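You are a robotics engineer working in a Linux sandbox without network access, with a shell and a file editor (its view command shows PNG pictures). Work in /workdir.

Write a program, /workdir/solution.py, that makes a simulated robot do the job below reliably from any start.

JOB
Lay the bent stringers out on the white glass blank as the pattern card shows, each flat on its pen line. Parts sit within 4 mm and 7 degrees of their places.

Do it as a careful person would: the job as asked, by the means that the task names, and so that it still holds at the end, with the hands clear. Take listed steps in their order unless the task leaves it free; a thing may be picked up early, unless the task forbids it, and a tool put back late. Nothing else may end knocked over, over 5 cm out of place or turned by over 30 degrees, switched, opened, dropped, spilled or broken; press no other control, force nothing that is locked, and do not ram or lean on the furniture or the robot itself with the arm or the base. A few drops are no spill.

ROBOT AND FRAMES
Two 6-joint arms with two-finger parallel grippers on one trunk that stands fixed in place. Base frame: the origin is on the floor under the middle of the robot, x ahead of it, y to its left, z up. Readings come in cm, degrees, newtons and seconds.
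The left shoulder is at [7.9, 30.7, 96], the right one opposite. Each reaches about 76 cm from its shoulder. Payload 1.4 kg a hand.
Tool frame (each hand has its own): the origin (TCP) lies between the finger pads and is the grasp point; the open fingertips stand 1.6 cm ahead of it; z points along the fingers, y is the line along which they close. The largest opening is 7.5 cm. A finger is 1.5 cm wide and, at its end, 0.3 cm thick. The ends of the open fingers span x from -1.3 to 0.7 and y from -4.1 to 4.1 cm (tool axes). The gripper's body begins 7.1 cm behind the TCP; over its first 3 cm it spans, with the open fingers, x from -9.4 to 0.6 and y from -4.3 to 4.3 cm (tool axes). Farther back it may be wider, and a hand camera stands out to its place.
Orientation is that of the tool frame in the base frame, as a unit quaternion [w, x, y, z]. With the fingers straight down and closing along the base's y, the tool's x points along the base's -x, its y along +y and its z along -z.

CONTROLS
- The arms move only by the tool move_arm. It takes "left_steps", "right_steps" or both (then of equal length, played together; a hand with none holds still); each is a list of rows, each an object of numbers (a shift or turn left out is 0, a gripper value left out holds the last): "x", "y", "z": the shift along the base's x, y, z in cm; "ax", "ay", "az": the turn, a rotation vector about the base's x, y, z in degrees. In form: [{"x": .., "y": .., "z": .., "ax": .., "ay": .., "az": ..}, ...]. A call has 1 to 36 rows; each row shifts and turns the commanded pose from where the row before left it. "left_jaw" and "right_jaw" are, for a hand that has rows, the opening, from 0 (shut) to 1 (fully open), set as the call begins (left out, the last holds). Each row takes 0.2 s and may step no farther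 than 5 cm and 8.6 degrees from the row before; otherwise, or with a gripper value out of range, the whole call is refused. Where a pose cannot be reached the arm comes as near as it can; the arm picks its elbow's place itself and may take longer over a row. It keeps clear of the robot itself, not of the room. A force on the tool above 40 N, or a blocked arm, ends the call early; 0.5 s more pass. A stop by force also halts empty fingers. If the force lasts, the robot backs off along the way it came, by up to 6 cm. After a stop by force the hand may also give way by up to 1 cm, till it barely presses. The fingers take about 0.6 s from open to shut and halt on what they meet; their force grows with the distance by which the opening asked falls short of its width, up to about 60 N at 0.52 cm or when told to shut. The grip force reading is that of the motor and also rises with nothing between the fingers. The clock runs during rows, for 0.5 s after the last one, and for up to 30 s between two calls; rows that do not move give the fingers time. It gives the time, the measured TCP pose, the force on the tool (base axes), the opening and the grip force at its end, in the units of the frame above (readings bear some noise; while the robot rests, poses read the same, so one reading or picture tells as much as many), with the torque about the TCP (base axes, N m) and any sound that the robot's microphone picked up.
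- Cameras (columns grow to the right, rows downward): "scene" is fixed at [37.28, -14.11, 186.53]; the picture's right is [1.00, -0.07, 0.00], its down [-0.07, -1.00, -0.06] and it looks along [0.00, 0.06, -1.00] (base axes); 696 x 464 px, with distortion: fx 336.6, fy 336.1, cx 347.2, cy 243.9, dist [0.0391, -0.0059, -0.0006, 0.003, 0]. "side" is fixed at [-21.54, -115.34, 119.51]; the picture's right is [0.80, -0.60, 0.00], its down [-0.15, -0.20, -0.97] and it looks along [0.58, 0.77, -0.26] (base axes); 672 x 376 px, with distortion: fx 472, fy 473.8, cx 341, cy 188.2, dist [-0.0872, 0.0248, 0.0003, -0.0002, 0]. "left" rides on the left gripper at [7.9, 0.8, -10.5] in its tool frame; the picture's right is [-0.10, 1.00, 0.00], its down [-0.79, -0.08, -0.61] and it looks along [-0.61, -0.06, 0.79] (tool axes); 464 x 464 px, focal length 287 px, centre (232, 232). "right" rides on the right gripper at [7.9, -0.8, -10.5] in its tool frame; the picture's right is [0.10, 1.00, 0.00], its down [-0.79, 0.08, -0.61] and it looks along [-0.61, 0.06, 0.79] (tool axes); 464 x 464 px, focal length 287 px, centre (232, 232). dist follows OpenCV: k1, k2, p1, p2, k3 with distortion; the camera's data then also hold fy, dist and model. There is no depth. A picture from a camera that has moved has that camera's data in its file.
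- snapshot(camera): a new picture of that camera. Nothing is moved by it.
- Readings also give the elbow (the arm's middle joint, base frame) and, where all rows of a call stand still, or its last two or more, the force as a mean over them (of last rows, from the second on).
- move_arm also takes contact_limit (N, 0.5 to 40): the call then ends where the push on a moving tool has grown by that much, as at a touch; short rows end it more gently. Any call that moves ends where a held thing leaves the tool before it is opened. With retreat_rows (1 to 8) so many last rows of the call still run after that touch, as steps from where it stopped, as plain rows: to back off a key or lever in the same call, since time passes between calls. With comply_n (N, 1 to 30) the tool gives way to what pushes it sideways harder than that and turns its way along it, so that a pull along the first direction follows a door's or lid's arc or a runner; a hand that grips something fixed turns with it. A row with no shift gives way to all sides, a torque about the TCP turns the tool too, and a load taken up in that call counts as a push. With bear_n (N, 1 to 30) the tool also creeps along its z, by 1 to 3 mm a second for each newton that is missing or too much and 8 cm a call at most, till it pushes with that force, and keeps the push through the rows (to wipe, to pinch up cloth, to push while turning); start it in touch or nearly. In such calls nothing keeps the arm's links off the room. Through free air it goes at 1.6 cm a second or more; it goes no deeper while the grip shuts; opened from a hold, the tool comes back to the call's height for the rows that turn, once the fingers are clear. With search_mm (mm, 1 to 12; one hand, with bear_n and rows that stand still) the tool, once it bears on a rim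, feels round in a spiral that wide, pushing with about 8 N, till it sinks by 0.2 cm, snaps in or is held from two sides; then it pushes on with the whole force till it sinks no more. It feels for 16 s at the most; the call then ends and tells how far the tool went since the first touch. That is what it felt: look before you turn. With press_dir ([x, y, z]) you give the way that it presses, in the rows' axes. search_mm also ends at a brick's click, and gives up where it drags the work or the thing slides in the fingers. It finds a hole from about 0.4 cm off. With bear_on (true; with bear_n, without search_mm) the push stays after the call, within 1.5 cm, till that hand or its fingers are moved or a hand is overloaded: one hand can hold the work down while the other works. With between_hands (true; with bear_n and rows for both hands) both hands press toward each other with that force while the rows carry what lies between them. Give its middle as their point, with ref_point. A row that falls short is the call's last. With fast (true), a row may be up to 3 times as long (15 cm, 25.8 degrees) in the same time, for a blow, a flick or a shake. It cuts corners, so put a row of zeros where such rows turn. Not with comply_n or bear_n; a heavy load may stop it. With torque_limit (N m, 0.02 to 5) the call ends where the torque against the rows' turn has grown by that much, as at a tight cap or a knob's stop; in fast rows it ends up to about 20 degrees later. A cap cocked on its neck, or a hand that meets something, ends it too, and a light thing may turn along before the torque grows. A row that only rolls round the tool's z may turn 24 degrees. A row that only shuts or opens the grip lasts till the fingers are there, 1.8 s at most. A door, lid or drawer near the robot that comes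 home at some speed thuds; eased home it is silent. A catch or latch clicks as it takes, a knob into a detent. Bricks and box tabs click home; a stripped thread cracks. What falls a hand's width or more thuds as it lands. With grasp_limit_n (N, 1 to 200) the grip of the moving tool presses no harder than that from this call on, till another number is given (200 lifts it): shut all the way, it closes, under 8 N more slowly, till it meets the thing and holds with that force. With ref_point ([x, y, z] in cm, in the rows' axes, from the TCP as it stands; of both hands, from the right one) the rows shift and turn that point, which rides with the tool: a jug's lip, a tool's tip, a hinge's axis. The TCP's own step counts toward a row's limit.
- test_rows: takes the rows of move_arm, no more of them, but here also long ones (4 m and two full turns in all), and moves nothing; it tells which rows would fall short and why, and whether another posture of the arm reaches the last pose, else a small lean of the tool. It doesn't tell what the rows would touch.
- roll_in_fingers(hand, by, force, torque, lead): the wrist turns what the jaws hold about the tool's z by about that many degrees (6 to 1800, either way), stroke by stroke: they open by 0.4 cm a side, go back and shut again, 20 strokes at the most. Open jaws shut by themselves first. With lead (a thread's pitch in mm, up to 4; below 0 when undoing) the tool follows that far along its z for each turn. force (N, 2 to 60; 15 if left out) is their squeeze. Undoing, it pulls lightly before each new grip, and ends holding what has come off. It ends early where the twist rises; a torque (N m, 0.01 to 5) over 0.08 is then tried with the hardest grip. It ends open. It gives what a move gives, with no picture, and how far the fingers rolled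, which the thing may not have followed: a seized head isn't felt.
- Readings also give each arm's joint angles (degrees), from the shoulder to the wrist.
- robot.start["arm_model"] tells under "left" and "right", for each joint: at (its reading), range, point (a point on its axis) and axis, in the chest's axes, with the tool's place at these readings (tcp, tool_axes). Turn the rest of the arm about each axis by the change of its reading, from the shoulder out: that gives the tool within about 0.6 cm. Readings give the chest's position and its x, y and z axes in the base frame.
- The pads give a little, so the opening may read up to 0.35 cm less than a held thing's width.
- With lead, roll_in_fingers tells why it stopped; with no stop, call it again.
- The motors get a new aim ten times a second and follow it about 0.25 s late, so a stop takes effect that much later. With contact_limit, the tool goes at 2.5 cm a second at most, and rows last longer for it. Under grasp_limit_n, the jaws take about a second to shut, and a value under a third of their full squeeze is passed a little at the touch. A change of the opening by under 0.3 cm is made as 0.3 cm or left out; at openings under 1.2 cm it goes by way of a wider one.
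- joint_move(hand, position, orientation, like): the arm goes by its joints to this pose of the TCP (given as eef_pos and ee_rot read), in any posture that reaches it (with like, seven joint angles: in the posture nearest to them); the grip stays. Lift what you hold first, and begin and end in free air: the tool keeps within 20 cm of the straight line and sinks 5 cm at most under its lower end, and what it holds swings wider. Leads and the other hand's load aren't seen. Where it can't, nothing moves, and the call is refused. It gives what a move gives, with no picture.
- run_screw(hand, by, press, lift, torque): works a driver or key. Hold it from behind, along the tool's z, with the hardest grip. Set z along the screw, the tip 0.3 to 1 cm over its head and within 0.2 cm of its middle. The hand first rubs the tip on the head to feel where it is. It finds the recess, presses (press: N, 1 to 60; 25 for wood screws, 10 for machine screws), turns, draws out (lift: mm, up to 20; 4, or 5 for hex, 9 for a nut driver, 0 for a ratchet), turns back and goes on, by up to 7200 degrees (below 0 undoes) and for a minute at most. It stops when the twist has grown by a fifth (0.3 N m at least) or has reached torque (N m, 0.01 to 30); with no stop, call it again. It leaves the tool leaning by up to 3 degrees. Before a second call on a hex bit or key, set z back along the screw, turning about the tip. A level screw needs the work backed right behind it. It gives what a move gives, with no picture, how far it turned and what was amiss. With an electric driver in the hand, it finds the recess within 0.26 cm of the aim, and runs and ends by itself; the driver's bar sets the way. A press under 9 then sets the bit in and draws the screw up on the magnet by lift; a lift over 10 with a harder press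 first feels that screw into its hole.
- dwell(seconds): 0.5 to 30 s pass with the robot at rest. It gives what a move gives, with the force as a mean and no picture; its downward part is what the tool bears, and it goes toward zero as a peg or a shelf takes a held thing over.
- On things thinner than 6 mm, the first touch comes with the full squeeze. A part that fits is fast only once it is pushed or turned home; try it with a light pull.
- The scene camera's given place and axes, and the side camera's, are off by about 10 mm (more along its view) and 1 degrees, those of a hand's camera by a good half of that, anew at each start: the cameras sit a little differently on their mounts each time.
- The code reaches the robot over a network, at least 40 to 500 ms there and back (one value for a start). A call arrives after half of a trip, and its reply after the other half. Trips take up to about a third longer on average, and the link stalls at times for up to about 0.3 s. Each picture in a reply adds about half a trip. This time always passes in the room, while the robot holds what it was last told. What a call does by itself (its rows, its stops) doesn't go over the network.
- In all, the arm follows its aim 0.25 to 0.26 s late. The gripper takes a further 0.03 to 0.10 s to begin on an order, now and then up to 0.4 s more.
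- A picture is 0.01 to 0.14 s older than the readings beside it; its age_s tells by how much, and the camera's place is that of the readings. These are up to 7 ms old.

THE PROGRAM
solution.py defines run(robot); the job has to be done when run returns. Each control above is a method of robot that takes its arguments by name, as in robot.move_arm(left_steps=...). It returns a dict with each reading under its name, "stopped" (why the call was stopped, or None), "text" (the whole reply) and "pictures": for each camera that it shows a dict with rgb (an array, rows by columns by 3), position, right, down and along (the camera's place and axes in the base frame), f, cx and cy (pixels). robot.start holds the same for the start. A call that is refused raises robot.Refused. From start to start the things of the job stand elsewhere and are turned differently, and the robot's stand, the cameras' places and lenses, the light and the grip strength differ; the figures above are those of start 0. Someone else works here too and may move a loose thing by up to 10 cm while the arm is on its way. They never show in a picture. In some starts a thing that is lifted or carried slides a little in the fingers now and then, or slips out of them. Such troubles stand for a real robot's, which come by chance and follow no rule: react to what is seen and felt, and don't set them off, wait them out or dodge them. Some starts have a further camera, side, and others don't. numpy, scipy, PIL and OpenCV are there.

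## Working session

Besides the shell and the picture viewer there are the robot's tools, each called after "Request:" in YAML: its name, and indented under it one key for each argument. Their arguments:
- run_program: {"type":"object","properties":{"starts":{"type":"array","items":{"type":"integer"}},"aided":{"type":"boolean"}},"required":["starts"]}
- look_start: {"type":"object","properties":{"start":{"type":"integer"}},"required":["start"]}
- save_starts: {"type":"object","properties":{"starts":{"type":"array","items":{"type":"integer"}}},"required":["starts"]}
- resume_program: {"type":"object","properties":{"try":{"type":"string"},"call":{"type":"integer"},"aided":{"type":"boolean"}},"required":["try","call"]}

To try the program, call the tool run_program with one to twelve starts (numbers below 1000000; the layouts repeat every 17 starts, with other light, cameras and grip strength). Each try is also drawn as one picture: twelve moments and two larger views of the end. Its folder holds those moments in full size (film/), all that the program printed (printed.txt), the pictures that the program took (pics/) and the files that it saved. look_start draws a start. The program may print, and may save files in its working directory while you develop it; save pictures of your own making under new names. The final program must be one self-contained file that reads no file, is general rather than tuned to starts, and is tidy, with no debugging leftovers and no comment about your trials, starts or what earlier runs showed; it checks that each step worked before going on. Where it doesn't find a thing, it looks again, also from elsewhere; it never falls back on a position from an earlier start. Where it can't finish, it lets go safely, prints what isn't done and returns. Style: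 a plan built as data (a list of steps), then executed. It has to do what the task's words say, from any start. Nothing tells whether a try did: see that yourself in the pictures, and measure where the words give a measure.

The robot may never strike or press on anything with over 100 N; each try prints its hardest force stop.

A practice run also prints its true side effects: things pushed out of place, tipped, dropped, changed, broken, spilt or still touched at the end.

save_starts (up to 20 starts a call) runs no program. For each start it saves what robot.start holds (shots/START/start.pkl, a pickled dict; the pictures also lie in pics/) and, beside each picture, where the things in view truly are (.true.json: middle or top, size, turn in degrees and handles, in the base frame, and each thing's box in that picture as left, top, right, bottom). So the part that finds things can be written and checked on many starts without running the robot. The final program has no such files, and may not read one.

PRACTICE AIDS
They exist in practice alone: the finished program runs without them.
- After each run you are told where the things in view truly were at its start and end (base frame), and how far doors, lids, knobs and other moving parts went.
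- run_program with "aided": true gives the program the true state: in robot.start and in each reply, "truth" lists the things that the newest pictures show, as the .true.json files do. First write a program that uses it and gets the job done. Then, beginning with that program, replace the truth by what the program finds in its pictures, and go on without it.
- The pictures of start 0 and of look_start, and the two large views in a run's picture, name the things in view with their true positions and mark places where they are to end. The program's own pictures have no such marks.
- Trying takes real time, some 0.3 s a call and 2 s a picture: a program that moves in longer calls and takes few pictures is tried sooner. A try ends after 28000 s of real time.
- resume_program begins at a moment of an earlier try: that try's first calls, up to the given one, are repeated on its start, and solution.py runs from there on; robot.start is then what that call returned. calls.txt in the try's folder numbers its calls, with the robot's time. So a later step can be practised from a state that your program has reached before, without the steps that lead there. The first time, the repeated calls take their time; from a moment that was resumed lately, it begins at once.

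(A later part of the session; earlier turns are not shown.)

View /workdir/dev/m.png

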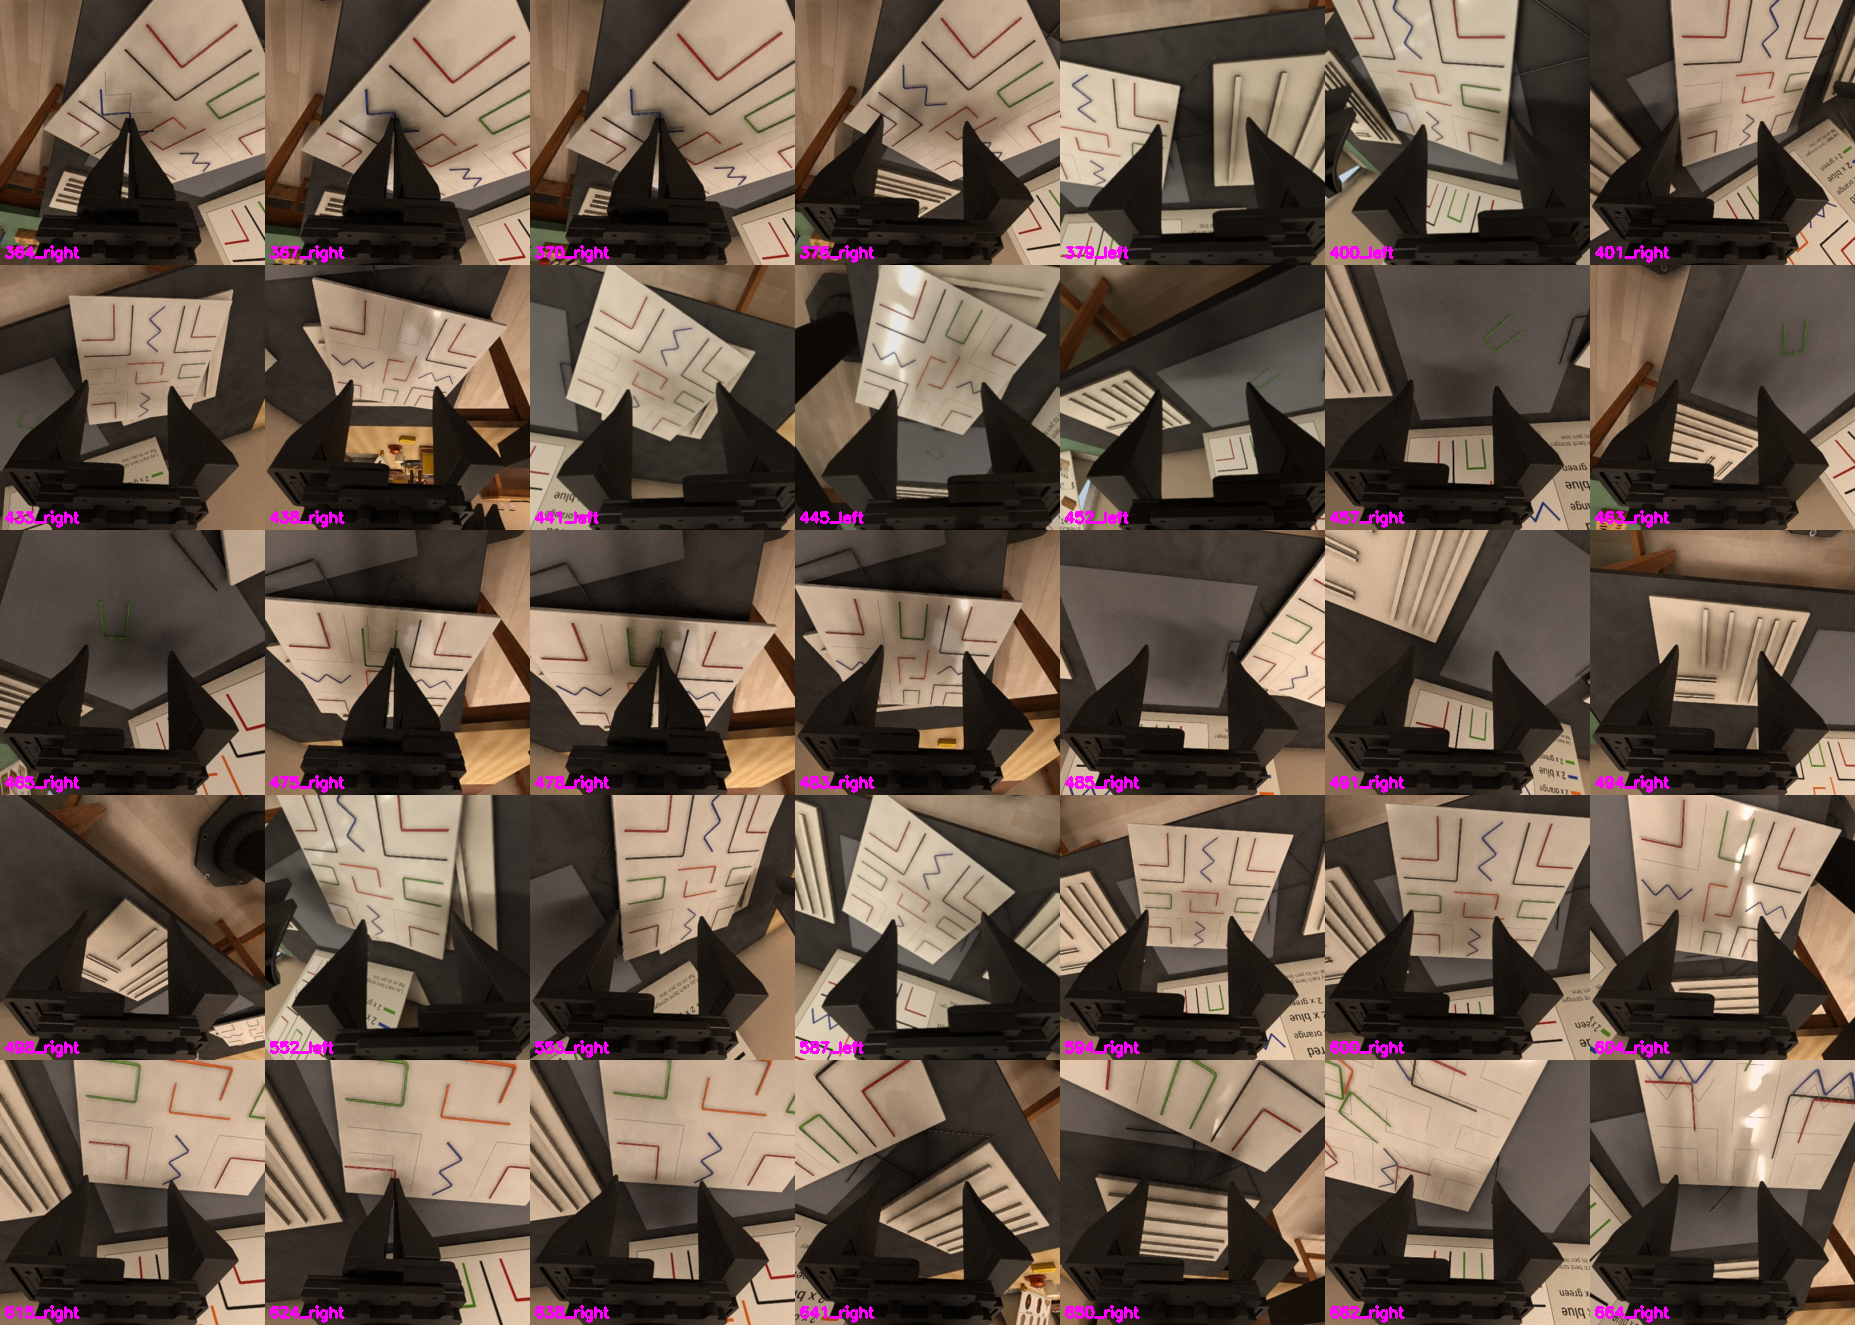

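```bash
cd /workdir; ls; ls dev dev/bak; wc -l dev/p*.py solution.py; free -m
```

```text
__pycache__
dev
pics
runs
shots
solution.py
start0
dev:
004_start10.pkl
004_start6.pkl
__pycache__
b1.py
b2.py
b3.py
b4.py
b5.py
b6.py
b7.py
b8.py
b9.py
bak
bench.py
build.sh
chk.py
cmp.py
common.py
dbg.py
devlib.py
e1.py
e2.py
e3.py
e4.py
e5.py
e6.py
e7.py
end77.png
final.sh
g1.py
g2.py
g3.py
inject.py
kin0.py
lg.sh
lib.py
lib_a.py
m.png
m77.png
mk.py
ms.py
old_p4.txt
p0_kin.py
p1_model.py
p2_view.py
p3_world.py
p4_parts.py
p5_arm.py
p6_grasp.py
p7_job.py
probe1.py
probe2.py
probe3.py
probe4.py
r.py
replay.py
rp.py
s.py
s2.py
s3.py
s4.py
s5.py
s6.py
sub.py
t1.py
t10.py
t11.py
t12.py
t13.py
t14.py
t15.py
t16.py
t17.py
t18.py
t19.py
t2.py
t20.py
t21.py
t22.py
t23.py
t24.py
t25.py
t26.py
t27.py
t28.py
t29.py
t3.py
t30.py
t31.py
t32.py
t4.py
t40.py
t41.py
t42.py
t43.py
t44.py
t45.py
t5.py
t50.py
t6.py
t60.py
t61.py
t62.py
t7.py
t8.py
t9.py
tr.sh
truths.txt
v.py
x_beam.py
x_lift.py
x_tip.py

dev/bak:
c3
c4
c5
c6
final_031.py
final_034.py
p0_kin.py
p1_model.py
p2_view.py
p3_world.py
p4_parts.py
p5_arm.py
p6_grasp.py
p7_job.py
p7_job_v2.py
probe1.py
probe2.py
probe3.py
probe4.py
solution_019.py
solution_025.py
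   183 dev/p0_kin.py
    57 dev/p1_model.py
   156 dev/p2_view.py
   489 dev/p3_world.py
   320 dev/p4_parts.py
   204 dev/p5_arm.py
   304 dev/p6_grasp.py
   584 dev/p7_job.py
    50 dev/probe1.py
    41 dev/probe2.py
    35 dev/probe3.py
    21 dev/probe4.py
  2280 solution.py
  4724 total
               total        used        free      shared  buff/cache   available
Mem:            3984         382        3551          13         294        3602
Swap:              0           0           0
```

```bash
cd /workdir/dev; cat p2_view.py p3_world.py
```

```text
# ---------------------------------------------------------------- pictures


class View:
    """A picture with its camera; T is the camera's pose in the world."""

    def __init__(self, picture):
        self.rgb = np.ascontiguousarray(picture["rgb"])
        axes = np.array([picture["right"], picture["down"], picture["along"]], float).T
        u, _, v = np.linalg.svd(axes)
        self.T = pose(u @ v, picture["position"])
        self.f = np.array([picture["f"], picture.get("fy", picture["f"])])
        self.centre = np.array([picture["cx"], picture["cy"]]) - 0.5
        self.dist = picture.get("dist")
        grey = self.rgb.astype(np.float32).mean(2)
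        self.log = np.log(cv2.GaussianBlur(grey, (0, 0), 0.6) + 8)
        self.hidden = np.zeros(grey.shape, np.uint8)
        self.glare = cv2.dilate((grey > 252).astype(np.uint8), disc(2))

    def project(self, P, T=None):
        T = self.T if T is None else T
        Q = (np.asarray(P) - T[:3, 3]) @ T[:3, :3]
        xy = Q[..., :2] / np.maximum(Q[..., 2:], 0.5)
        if self.dist is not None:
            k1, k2, p1, p2, k3 = self.dist
            x, y = np.clip(xy[..., 0], -1.6, 1.6), np.clip(xy[..., 1], -1.6, 1.6)
            r = x * x + y * y
            g = 1 + r * (k1 + r * (k2 + r * k3))
            xy = np.stack([x * g + 2 * p1 * x * y + p2 * (r + 2 * x * x),
                           y * g + p1 * (r + 2 * y * y) + 2 * p2 * x * y], -1)
        return xy * self.f + self.centre

    def rays(self):
        """The way that each pixel of a hand camera looks."""
        u, v = np.meshgrid(*((np.arange(n) - c) / f for n, c, f in zip(self.log.shape[::-1], self.centre, self.f)))
        return np.dstack([u, v, np.ones_like(u)]) @ self.T[:3, :3].T

    def draw(self, mask, line, width):
        """Marks where a polyline shows."""
        if ((line - self.T[:3, 3]) @ self.T[:3, 2]).min() > 3:
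            cv2.polylines(mask, [np.round(self.project(line)).astype(np.int32)], False, 1, max(width, 2))


def disc(radius):
    return cv2.getStructuringElement(cv2.MORPH_ELLIPSE, (2 * radius + 1,) * 2)


def blur(image, sigma):
    return cv2.GaussianBlur(image, (0, 0), sigma)


def sample(image, uv, outside=np.nan, nearest=False):
    """The image's values at pixel places of any shape (..., 2)."""
    places = uv.reshape(-1, 2).astype(np.float32)
    count = len(places)
    places = np.vstack([places, np.zeros((-count % 1024 + 1024, 2), np.float32)]).reshape(-1, 1024, 2)
    values = cv2.remap(image, places, None, cv2.INTER_NEAREST if nearest else cv2.INTER_LINEAR,
                       borderMode=cv2.BORDER_CONSTANT, borderValue=(float(outside),) * 4)
    return values.reshape((-1,) + image.shape[2:])[:count].reshape(uv.shape[:-1] + image.shape[2:])


def find_squares(views, middle=IN_FRONT, reach=72.0, count=8):
    """Bright squares of the blank's size on a dark ground: (score, x, y, turn), best first."""
    scale, half = 3, 11.1
    g = np.arange(-reach, reach, 1 / scale)
    grid = np.stack(np.meshgrid(g, g, indexing="ij"), -1)
    h, n = round(half * scale), round(2 * half * scale) - 4
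    found = []
    for turn in np.radians(np.arange(-45, 45, 2.5)):
        P = grid @ rz(turn)[:2, :2].T + middle
        P = np.dstack([P, np.full(P.shape[:2], TABLE + 0.9)])
        steps = np.zeros((4,) + P.shape[:2], np.float32)
        for view in views:
            uv = view.project(P)
            top = sample(view.log, uv)
            top[sample(view.hidden, uv, 1, True) > 0] = np.nan
            for k, (axis, s) in enumerate(((0, 1), (0, -1), (1, 1), (1, -1))):
                step = np.roll(top, 2 * s, axis) - np.roll(top, -2 * s, axis)
                steps[k] = np.fmax(steps[k], np.clip((step - 0.2) / 0.5, 0, 1))
        score = sum(np.roll(cv2.blur(steps[k], (n, 1) if axis == 0 else (1, n)), -s * h, axis)
                    for k, (axis, s) in enumerate(((0, 1), (0, -1), (1, 1), (1, -1)))) / 4
        score = cv2.blur(score, (3, 3))
        peaks = np.argwhere((score >= cv2.dilate(score, np.ones((21, 21), np.uint8))) & (score > 0.3))
        found += [(float(score[i, j]), P[i, j, 0], P[i, j, 1], turn) for i, j in peaks]
    best = []
    for square in sorted(found, reverse=True):
        if len(best) < count and all(math.dist(square[1:3], b[1:3]) > 17 for b in best):
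            best.append(square)
    return best


def find_layout(views):
    """The left slab, the blank and the right slab as (x, y, turn), or None."""
    best = None
    for trio in itertools.combinations(sorted(find_squares(views), key=lambda s: -s[2]), 3):
        if all(19 < a[2] - b[2] < 46 and abs(a[1] - b[1]) < 20 for a, b in zip(trio, trio[1:])):
            score = sum(s[0] for s in trio)
            if best is None or score > best[0]:
                best = score, [s[1:] for s in trio]
    return best[1] if best and best[0] > 1.6 else None


class Across:
    """Cuts through a picture, square to given 3D lines, in steps of half a pixel."""

    def __init__(self, view, P, ways, reach, T=None, spread=2):
        self.view = view
        self.uv = view.project(P, T)
        along = units(view.project(P + 0.05 * ways, T) - self.uv)
        self.normal = np.c_[-along[:, 1], along[:, 0]]
        self.offsets = np.arange(-2 * reach, 2 * reach + 1) / 2
        self.line = self.uv[:, None] + self.normal[:, None] * self.offsets[:, None]
        self.places = self.line[:, :, None] + along[:, None, None] * np.arange(-spread, spread + 1)[:, None]

    def sums(self, image, blind):
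        """Running sums of the image and of its blind pixels along each cut."""
        values = sample(image, self.places, 0).mean(2)
        unseen = sample(blind, self.line, 1, True) > 0
        return [np.cumsum(np.pad(v, ((0, 0), (1, 0))), 1, dtype=np.float32) for v in (values, unseen)]

    def window(self, sums, first, last):
        """The mean from first to last (in steps, for each cut) round every place; nan where blind."""
        k = np.arange(len(self.offsets))
        low, high = k + np.reshape(first, (-1, 1)), k + np.reshape(last, (-1, 1)) + 1
        outside = (low < 0) | (high > len(k))
        rows = np.arange(len(self.uv))[:, None]
        total, unseen = (s[rows, np.clip(high, 0, len(k))] - s[rows, np.clip(low, 0, len(k))] for s in sums)
        return np.where(outside | (unseen > 0), np.nan, total / (high - low))

    def band(self, sums, width):
        """How far a band of that width (pixels) stands out above both its sides, and above their mean."""
        h = np.clip(np.round(width - 0.5), 1, 24).astype(int)
        middle = self.window(sums, -h, h)
        left, right = self.window(sums, -h - 5, -h - 3), self.window(sums, h + 3, h + 5)
        return middle - np.maximum(left, right), middle - (left + right) / 2

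    def peaks(self, response, allowed, reach):
        """For each cut the offset and height of the best peak within reach; height 0 where there is none."""
        r = np.nan_to_num(response, nan=np.inf)
        peak = np.zeros(r.shape, bool)
        peak[:, 1:-1] = (r[:, 1:-1] >= r[:, :-2]) & (r[:, 1:-1] > r[:, 2:]) & np.isfinite(r[:, 1:-1])
        near = np.abs(self.offsets) / np.reshape(reach, (-1, 1))
        merit = np.where(peak & allowed & (near <= 1), response * (1 - 0.4 * near), 0)
        rows, j = np.arange(len(r)), np.clip(merit.argmax(1), 1, r.shape[1] - 2)
        a, b, c = (np.where(merit[rows, j] > 0, response[rows, j + d], 0) for d in (-1, 0, 1))
        return self.offsets[j] + 0.25 * (a - c) / np.minimum(a - 2 * b + c, -1e-9), b


def pixel_jacobian(view, T, P, normal):
    """How far points move along their picture normals for a small turn and shift about the world's origin."""
    Q = (P - T[:3, 3]) @ T[:3, :3]
    n = normal * view.f / Q[:, 2:]
    g = np.c_[n, -(n * Q[:, :2]).sum(1) / Q[:, 2]] @ T[:3, :3].T
    return np.c_[np.cross(P, g), g]


# ------------------------------------ where the cameras and large things are

JAW, TIP = 7.5, 1.58
FINGER = np.array([(TIP, -0.55, 0.55, 0.27), (-0.7, -2.1, 0.8, 0.5), (-3.0, -3.8, 1.0, 1.1), (-6.6, -6.4, 1.4, 2.0)])
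PLANAR = [2, 3, 4]
MOVABLE = ("blank", "left", "right")
# What is allowed for in turn to make a view fit: a shift of the things that don't, and a factor on the joints' play.
TRIALS = [(0, 1), (0, 3), (0.4, 1), (1.5, 1), (0, 7)]
Fix = namedtuple("Fix", "count due fit x P own seen slack")


def finger_outline(side, opening):
    """Convex pieces of one finger in the tool frame."""
    rings = [[(x, side * (opening / 2 + y), z) for x in (back, front) for y in (0, thick)]
             for z, back, front, thick in FINGER]
    return [np.array(a + b) for a, b in zip(rings, rings[1:])]


def fill_hull(mask, uv):
    hull = cv2.convexHull(np.round(np.clip(uv, -2000, 2000) * 8).astype(np.int32))
    cv2.fillConvexPoly(mask, hull, 1, shift=3)


def behind_beam(view):
    """The pixels of a hand camera that show the robot's beam."""
    rays = view.rays()
    ends = (BEAM + [[-0.4], [0.4]] - view.T[:3, 3])[:, None, None] / np.where(abs(rays) < 1e-9, 1e-9, rays)
    return ends.max(0).min(-1) > np.maximum(ends.min(0).max(-1), 0)


def astray(fit, due, least=30, share=0.55):
    """Whether at least so many points of a thing's outline and marks should show, and less than a share does."""
    return due.sum() >= least and fit.sum() < share * due.sum()


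class Thing:
    """A large thing with straight edges that the cameras find their bearings by."""

    def __init__(self, T, free, spread, outline, contrast):
        self.base, self.free, self.spread, self.rim = T, free, np.array(spread, float), outline
        self.outline, self.contrast = along_lines([outline], 0.8, 0.6)[:2], contrast
        self.pen, self.ribs, self.index, self.facing = None, [], None, np.array([0, 0, 1.0])

    def marks(self, eye):
        """What shows from an eye in the thing's frame: (points, ways, band's span or None, contrast, weight)."""
        def plain(P, steepness):
            far = np.linalg.norm(eye - P, axis=1)
            return (eye[2] > steepness * far) & (far < 42)

        def faces_eye(P, ways):
            return ((eye - P) * np.cross(ways, self.facing)).sum(1)

        side_shows = faces_eye(*self.outline) > 0
        sharp = [a[~side_shows & (not self.ribs or plain(self.outline[0], 0.33))] for a in self.outline]
        if self.pen is not None:
            some = plain(self.pen[0], 0.4)
            return [(*sharp, None, self.contrast, 0.35), (*(a[some] for a in self.pen), np.zeros(3), 0.03, 1.0)]
        if self.ribs:
            outlines = [rectangle(hx, hy, RIB_HEIGHT / 2, (x, y)) for x, y, hx, hy in self.ribs]
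            P, ways, _ = along_lines(outlines, 0.9, 0.25)
            some = (faces_eye(P, ways) > 1.0) & plain(P, 0.42)
            return [(*sharp, None, self.contrast, 0.5), (P[some], ways[some], np.array([0, 0, RIB_HEIGHT]), 0.12, 0.7)]
        return [(*self.outline, None, self.contrast, 0.3 - 0.15 * side_shows)]


class World:
    """A Kalman filter over both arms' joint errors, their cameras' mounts and the large things' poses."""

    ARM_SPREAD = np.r_[np.radians([0.55, 0.6, 0.8, 3, 1.6, 2.5]), 0, 0.0006, 0.0005, 0.007, 0.006, 0,
                       [0.01] * 3, 0.45, 0.45, 0.7, [0.12] * 3] + 1e-6
    SAG = np.array([0, 0.0013, 0.0002, 0.0065, 0.0045, 0])
    PLAY = np.radians([0.08, 0.08, 0.1, 0.15, 0.2, 0.2])

    def __init__(self, mounts):
        self.nominal = mounts
        self.things = {}
        self.arm = {"left": np.arange(21), "right": 21 + np.arange(21)}
        self.tips = {}
        self.spread = np.r_[self.ARM_SPREAD, self.ARM_SPREAD]
        self.x, self.P = np.zeros(42), np.diag(self.spread ** 2)

    def put(self, name, thing):
        """Adds a thing, or forgets all that was known of its pose."""
        if name in self.things:
            thing.index = self.things[name].index
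        else:
            thing.index = len(self.x) + np.arange(len(thing.free))
            self.x, self.P, self.spread = (np.pad(a, (0, len(thing.free))) for a in (self.x, self.P, self.spread))
        self.x[thing.index], self.P[thing.index], self.P[:, thing.index] = 0, 0, 0
        self.P[thing.index, thing.index], self.spread[thing.index] = thing.spread ** 2, thing.spread
        self.things[name] = thing

    def pose(self, name, x=None):
        thing, change = self.things[name], np.zeros(6)
        change[thing.free] = (self.x if x is None else x)[thing.index]
        return thing.base @ twist(change)

    def middle(self):
        return (self.pose("left")[:2, 3] + self.pose("right")[:2, 3]) / 2

    def card(self):
        """The card's pose; until it has been seen, the nearest that it could have."""
        if "card" in self.things:
            return self.pose("card")
        return planar(*(self.middle() + (14, 0) if self.things else IN_FRONT + (6, 0)), 0, TABLE)

    def mount(self, hand, x=None):
        return self.nominal[hand] @ twist((self.x if x is None else x)[self.arm[hand][12:18]])

    def errors(self, hand, a, x=None):
        """By how much the joints truly differ from their readings a, and the shift that the arm's zeroing adds."""
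        e = (self.x if x is None else x)[self.arm[hand]]
        shift = fk(hand, ZEROED[hand])[:3, 3] - fk(hand, ZEROED[hand] + e[:6])[:3, 3] + e[18:]
        return e[:6] + (self.SAG + e[6:12]) * added_load(hand, a), shift

    def tool(self, hand, a, x=None):
        """The true pose of the tool at the joint readings a."""
        turns, shift = self.errors(hand, a, x)
        return shifted(fk(hand, a + turns), shift)

    def reading_for(self, hand, T):
        """The pose that the arm reads when its tool is truly at T."""
        turns, shift = self.errors(hand, ik(hand, T)[0])
        a = ik(hand, shifted(T, -shift))[0]
        return fk(hand, a - self.errors(hand, a - turns)[0])

    def camera_model(self, view, x):
        """The camera's pose by the joints, its change with the state, and the spread that play adds."""
        points, axes, _ = links(view.hand, view.joints)
        T = self.tool(view.hand, view.joints, x) @ self.mount(view.hand, x)
        joints = np.vstack([axes.T, np.cross(points, axes).T])
        points, axes, tool = links(view.hand, ZEROED[view.hand])
        zeroing = np.vstack([np.zeros((3, 6)), np.cross(axes, tool[:3, 3] - points).T])
        A = np.zeros((6, len(x)))
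        A[:, self.arm[view.hand]] = np.hstack([joints - zeroing, joints * added_load(view.hand, view.joints),
                                               adjoint(T), np.eye(6)[:, 3:]])
        play = np.hstack([joints * self.PLAY * view.slack, adjoint(T) * np.r_[[0.0005] * 3, [0.03] * 3]])
        back = np.linalg.inv(adjoint(T))
        return T, A, back @ play @ play.T @ back.T

    def hide_robot(self, view, margin):
        """Gives a view the pose that the joints tell of, and masks what it shows of the hand and the beam."""
        view.T, mount = self.camera_model(view, self.x)[0], self.mount(view.hand)
        mask = behind_beam(view).astype(np.uint8)
< truncated lines 303-339 >
...iew, P, ways, int(reach.max() + depth.max() / 2) + 2, T)
                sums = cut.sums(view.log, view.blind)
                response = cut.window(sums, -3, -1) - cut.window(sums, 1, 3)
                least = np.minimum(response, cut.window(sums, -depth, -1) - cut.window(sums, 1, depth))
                weight = weight * np.minimum(1, 5 / depth)
            else:
                width = abs(((view.project(P + span / 2, T) - view.project(P - span / 2, T)) * normal).sum(1))
                cut = Across(view, P, ways, int(min(reach.max(), 12) + width.max() / 2) + 5, T)
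                least, response = cut.band(cut.sums(-view.log, view.blind), width)
                least[reach > 12] = 0
                weight = weight * np.minimum(1, 3 / (width + 0.1))
            glare = sample(view.glare, cut.uv, 0, True) > 0
            offset, height = cut.peaks(response, least > contrast * (1 - 0.6 * glare[:, None]), reach)
            ok = height > 0
            sort = np.full(len(P), int(span is not None))
            washed_out = glare & (sort == 1)
            due[sort[0]] += (ok | np.isfinite(least[:, abs(cut.offsets) < 1]).all(1) & ~washed_out).sum()
            found.append(np.c_[local, cut.uv + cut.normal * offset[:, None], cut.normal, weight, reach, sort][ok])
        return (np.vstack(found) if found else np.zeros((0, 10))), due

    def equations(self, view, x, own, seen, narrowing, scale=0.6):
        """The normal equations of one view over the state and the view's own small error."""
        n = len(x)
        T, A, play = self.camera_model(view, x)
        T = T @ twist(own)
        H, g, fit = np.zeros((n + 6, n + 6)), np.zeros(n + 6), {}
        H[n:, n:] = np.linalg.inv(play)
        g[n:] = H[n:, n:] @ own
        for name, (E, due) in seen.items():
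            P = apply(self.pose(name, x), E[:, :3])
            r = ((view.project(P, T) - E[:, 3:5]) * E[:, 5:7]).sum(1)
            w = E[:, 7] ** 2 / (1 + (r / np.maximum(E[:, 8] / narrowing, scale)) ** 2) ** 2
            J, G = pixel_jacobian(view, T, P, E[:, 5:7]), self.relative(name, x, T, A)
            H += G.T @ (J.T @ (J * w[:, None])) @ G
            g += G.T @ (J.T @ (w * r))
            near = abs(r) < np.maximum(1.2, 0.1 * view.f[0] / np.linalg.norm(P - T[:3, 3], axis=1))
            fit[name] = np.bincount(E[near, 9].astype(int), minlength=2), due
        return H, g, fit

    def relative(self, name, x, T, A):
        """How a thing moves against the camera when the state and the view's own error change."""
        G = -np.hstack([A, adjoint(T)])
        G[:, self.things[name].index] += adjoint(self.pose(name, x))[:, self.things[name].free]
        return G

    def settle(self, view, x, own, seen, narrowings):
        """Solves for the state and the view's own error from the edges seen."""
        n = len(x)
        prior = np.pad(np.linalg.inv(self.P), (0, 6))
        for narrowing in narrowings:
            H, g, fit = self.equations(view, x, own, seen, narrowing)
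            step = np.linalg.solve(H + prior, -g - prior[:, :n] @ (x - self.x))
            x, own = x + step[:n], own + step[n:]
        return x, own, np.linalg.inv(H + prior), fit

    def follow(self, view):
        """Seeks the edges ever more narrowly, as the view's pose gets surer."""
        x, own, spread, _ = self.settle(view, self.x, np.zeros(6), {}, (1,))
        for _ in range(8):
            T, A, _ = self.camera_model(view, x)
            T, seen = T @ twist(own), {}
            for name in self.things:
                G = self.relative(name, x, T, A)
                C = G @ spread @ G.T
                seen[name] = self.edges(view, name, T, self.pose(name, x),
                                        lambda J: np.clip(2.5 * np.sqrt(((J @ C) * J).sum(1)), 2.5, 60))
            x, own, settled, _ = self.settle(view, x, own, seen, (2, 4, 6))
            if all(len(E) == 0 or np.percentile(E[:, 8], 75) < 3 for E, _ in seen.values()):
                break
            spread = 0.2 * spread + settled
        x, own, settled, fit = self.settle(view, x, own, seen, (6,))
        return Fix(*np.sum(list(fit.values()), (0, 2)), fit, x, settled[:-6, :-6], own, seen, view.slack)

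    def locate(self, view, trials, rods=()):
        """Sets the view's true pose from the edges that no rod hides, allowing for more mishaps till they fit."""
        self.hide_robot(view, 3 if view.hand in self.tips else 22)
        view.blind = view.hidden.copy()
        for line in rods:
            view.draw(view.blind, line, round(0.7 * view.f[0] / np.linalg.norm(line.mean(0) - view.T[:3, 3])))
        before, doubted, best = self.P, MOVABLE, None
        for doubt, view.slack in trials:
            if doubt and not doubted:
                continue
            self.P = before.copy()
            for name in MOVABLE:
                self.loosen(name, doubt if name in doubted else 0.01)
            fix = self.follow(view)
            if best is None or fix.count > 1.1 * best.count + 6:
                best = fix
            doubted = [name for name in MOVABLE if astray(*best.fit[name], 50 if name in SIDE else 20, 0.7)]
            if not doubted and best.count >= 0.8 * best.due - 6:
                break
        self.P, view.own, view.seen, view.slack = before, best.own, best.seen, best.slack
        view.T = self.camera_model(view, best.x)[0] @ twist(best.own)
        return best

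    def learn(self, fix):
        self.x, self.P = fix.x, fix.P

    def move(self, name, T):
        """Takes it that a thing now lies near the pose T."""
        thing = self.things[name]
        thing.base, thing.spread = T, 0.2 * thing.spread
        self.put(name, thing)
        self.loosen(name, 1.0)

    def loosen(self, name, doubt):
        """Allows for a thing's having shifted by about so many cm."""
        thing = self.things[name]
        self.P[thing.index, thing.index] += (doubt * np.array([0.02, 0.02, 0.07, 1, 1, 0.2])[thing.free]) ** 2

    def adjust(self, views, scales=(0.6, 0.6, 0.6)):
        """Solves for the whole state from the views' edges and the fingertips, heeding misfits up to the scales."""
        n = len(self.x)
        for scale in scales:
            H = np.diag(self.spread ** -2.0)
            g = H @ self.x
            for hand, (view, uv) in self.tips.items():
                T, P = self.mount(hand), np.repeat(apex_points(view.opening), 2, 0)
                normals = np.tile(np.eye(2), (2, 1))
                J = np.zeros((4, n))
                J[:, self.arm[hand][12:18]] = -pixel_jacobian(view, T, P, normals) @ adjoint(T) / 0.15
                H += J.T @ J
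                g += J.T @ (view.project(P[::2], T) - uv).ravel() / 0.15
            parts = []
            for view in views:
                Hv, gv, _ = self.equations(view, self.x, view.own, view.seen, 6, scale)
                K = np.linalg.solve(Hv[n:, n:], np.c_[Hv[n:, :n], gv[n:]])
                H += Hv[:n, :n] - Hv[:n, n:] @ K[:, :n]
                g += gv[:n] - Hv[:n, n:] @ K[:, n]
                parts.append(K)
            step = np.linalg.solve(H, -g)
            self.x, self.P = self.x + step, np.linalg.inv(H)
            for view, K in zip(views, parts):
                view.own = view.own - K[:, n] - K[:, :n] @ step
        for view in views:
            view.T = self.camera_model(view, self.x)[0] @ twist(view.own)

    def measure_tips(self, views):
        """Finds both fingertips in one hand's views with open jaws, against the brightest ground there is."""
        tips = []
        for u, v in views[0].project(apex_points(views[0].opening), self.mount(views[0].hand)).astype(int):
            crops = [view.rgb[v - 30:v + 30, u - 30:u + 30].astype(np.float32).mean(2) for view in views]
            tip = finger_apex(np.percentile(crops, 85, axis=0))
            if tip is None:
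                return False
            tips.append(tip + (u - 30, v - 30))
        if not 110 < np.linalg.norm(tips[0] - tips[1]) < 205:
            return False
        self.tips[views[0].hand] = views[0], np.array(tips)
        return True

    def search(self, name, views, guesses):
        """Of several poses for a thing, the one whose outline shows best, and how well (0 to 1)."""
        local, ways = self.things[name].outline
        local, out = local[::2], np.cross(ways[::2], self.things[name].facing)
        guesses = np.array(guesses)
        P, out = apply(guesses, local), out @ guesses[:, :3, :3].transpose(0, 2, 1)
        total, count = np.zeros(P.shape[:2]), np.zeros(P.shape[:2])
        for view in views:
            inner, outer = view.project(P - 0.6 * out), view.project(P + 0.6 * out)
            step = sample(view.log, inner) - sample(view.log, outer)
            step[(sample(view.hidden, inner, 1, True) > 0) | (sample(view.hidden, outer, 1, True) > 0)] = np.nan
            step[self.covered(name, P.reshape(-1, 3), view.T[:3, 3]).reshape(step.shape)] = np.nan
            total += np.nan_to_num(np.clip(step / self.things[name].contrast / 2, -0.3, 1))
            count += np.isfinite(step)
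        scores = (total / (count + 0.5)).mean(1)
        return guesses[scores.argmax()], scores.max()


def apex_points(opening):
    """The front corners of the fingertips, as the camera sees them."""
    return np.array([[0.55, s * (opening / 2 + 0.19), 1.55] for s in (1, -1)])


def finger_apex(grey):
    """The top of the dark finger that stands up into a small picture."""
    ground, dark = np.median(grey[:12]), np.percentile(grey, 3)
    if ground < 1.6 * dark + 15:
        return None
    solid = cv2.morphologyEx((grey < (ground + dark) / 2).astype(np.uint8), cv2.MORPH_OPEN, np.ones((4, 4), np.uint8))
    count, labels = cv2.connectedComponents(solid)
    if count < 2 or not labels[-1].any():
        return None
    rows, columns = np.nonzero(labels == np.bincount(labels[-1][labels[-1] > 0]).argmax())
    v, u = rows.min(), round(columns[rows == rows.min()].mean())
    if v < 6 or v > len(grey) - 8 or not 8 < u < grey.shape[1] - 9:
        return None
    patch = grey[v - 5:v + 5, u - 7:u + 8]
    ground = np.median(patch[:2])
    cover = np.clip((ground - patch) / (ground - dark) * 1.2 - 0.1, 0, 1)
    widths = np.maximum.accumulate(cover.sum(1))
    top = np.interp(2.0, widths + 1e-6 * np.arange(10), np.arange(10))
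    weights = cover * np.clip(1.5 - abs(np.arange(10) - top - 1.0), 0, 1)[:, None]
    return np.array([u - 7 + weights.sum(0) @ np.arange(15) / weights.sum(), v - 5 + top])


def blank_at(T, spread=1.0, pen=True):
    thing = Thing(T, list(range(6)), [0.012, 0.012, 0.04 * spread, 2 * spread, 2 * spread, 0.15],
                  rectangle(BLANK_TOP, BLANK_TOP), 0.3)
    thing.pen = PEN if pen else None
    return thing


def slab_at(T, ribs=(), spread=1.0):
    thing = Thing(T, PLANAR, [0.04 * spread, 2 * spread, 2 * spread], rectangle(*SLAB_HALF), 0.3)
    thing.ribs = list(ribs)
    return thing


def mat_at(T):
    return Thing(T, PLANAR, [0.02, 0.4, 0.4], rectangle(MAT_HALF, MAT_HALF), 0.1)


def card_at(T):
    """The card's frame lies in the middle of its foot, with x away from the robot."""
    rim = np.array([[0, CARD_HALF, 9], [0, CARD_HALF, 0.1], [0, -CARD_HALF, 0.1], [0, -CARD_HALF, 9]])
    thing = Thing(T, PLANAR, [0.02, 0.5, 0.5], rim @ ry(CARD_LEAN).T, 0.3)
    thing.facing = -ry(CARD_LEAN)[:, 0]
    return thing


def hand_view(picture, hand, opening, mount):
    view = View(picture)
    view.hand, view.opening, view.slack = hand, opening, 1.0
    view.joints = ik(hand, view.T @ inv(mount))[0]
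    return view


def read_pose(reply, hand):
    q = reply[hand + "_ee_rot"]
    return pose(Rotation.from_quat([*q[1:], q[0]]).as_matrix(), reply[hand + "_eef_pos"])


def planar(x, y, turn, z):
    return pose(rz(turn), (x, y, z))


def best_marks(world, name, views, options):
    """Of several things that may lie there, the one whose marks the views bear out best."""
    def merit(thing):
        world.things[name] = thing
        counts = [world.edges(view, name, view.T, thing.base, lambda J: np.full(len(J), 2.5)) for view in views]
        return sum(len(E) - 0.3 * due.sum() for E, due in counts)

    before = world.things[name]
    best = max(options, key=merit)
    world.things[name] = before
    return best


def heading(T):
    return math.atan2(T[1, 0], T[0, 0])


def refine_search(world, name, views, T, reach, turns=(-5, -2.5, 0, 2.5, 5)):
    """Searches for a thing round the pose T, first coarsely and then finely: (pose, score)."""
    for step in (1.0, 0.25):
        guesses = [pose(rz(math.radians(t)) @ T[:3, :3], T[:3, 3] + (dx, dy, 0)) for t in turns
                   for dx in np.arange(-reach[0], reach[0] + 0.01, step)
                   for dy in np.arange(-reach[1], reach[1] + 0.01, step)]
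        T, score = world.search(name, views, guesses)
        reach, turns = (1, 1), (-1.5, -0.7, 0, 0.7, 1.5)
    return T, score


def build_world(world, views):
    """Turns the rough outlines into the full model: pen lines, ribs, mat and card, and both arms' errors."""
    for hand in SIDE:
        world.measure_tips([view for view in views if view.hand == hand and view.opening > 7])
    world.adjust([])
    for doubt in (1.0, 0.5, 0.15):
        world.P = np.diag((doubt * world.spread) ** 2)
        for view in views:
            world.locate(view, TRIALS[:1])
            view.own = np.zeros(6)
        world.adjust(views, (60 * doubt, 30 * doubt, 15 * doubt, 4, 2, 1))
        if doubt > 0.2:
            for name, thing in world.things.items():
                T = refine_search(world, name, views, world.pose(name), (6, 6))[0]
                thing.base = planar(*T[:2, 3], heading(T), thing.base[2, 3])
                world.put(name, thing)
    options = {"blank": [blank_at(world.pose("blank") @ pose(rz(q * np.pi / 2)), 0.15) for q in range(2)]}
    for name in SIDE:
        options[name] = [slab_at(world.pose(name) @ pose(rz(q * np.pi / 2)), ribs, 0.15)
                         for ribs in RIBS for q in range(4)]
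    for name, things in options.items():
        near = sorted(views, key=lambda view: -len(view.seen[name][0]))[:4]
        thing = best_marks(world, name, near, things)
        if name == "blank":
            thing.base = planar(*thing.base[:2, 3], heading(thing.base), TABLE + 0.85)
        world.put(name, thing)
    middle = world.middle()
    for name, make, centre, reach, z in (("mat", mat_at, middle, (8, 8), TABLE + MAT_THICK),
                                         ("card", card_at, middle + (17, 0), (7, 16), TABLE)):
        world.put(name, make(planar(*centre, 0, z)))
        T, score = refine_search(world, name, views, world.pose(name), reach)
        if score > 0.12:
            world.put(name, make(T))
        else:
            del world.things[name]
    for learn in (True, False):
        for view in views:
            fix = world.locate(view, [trial for trial in TRIALS if not trial[0]])
            if learn:
                world.learn(fix)
        world.adjust(views)
```

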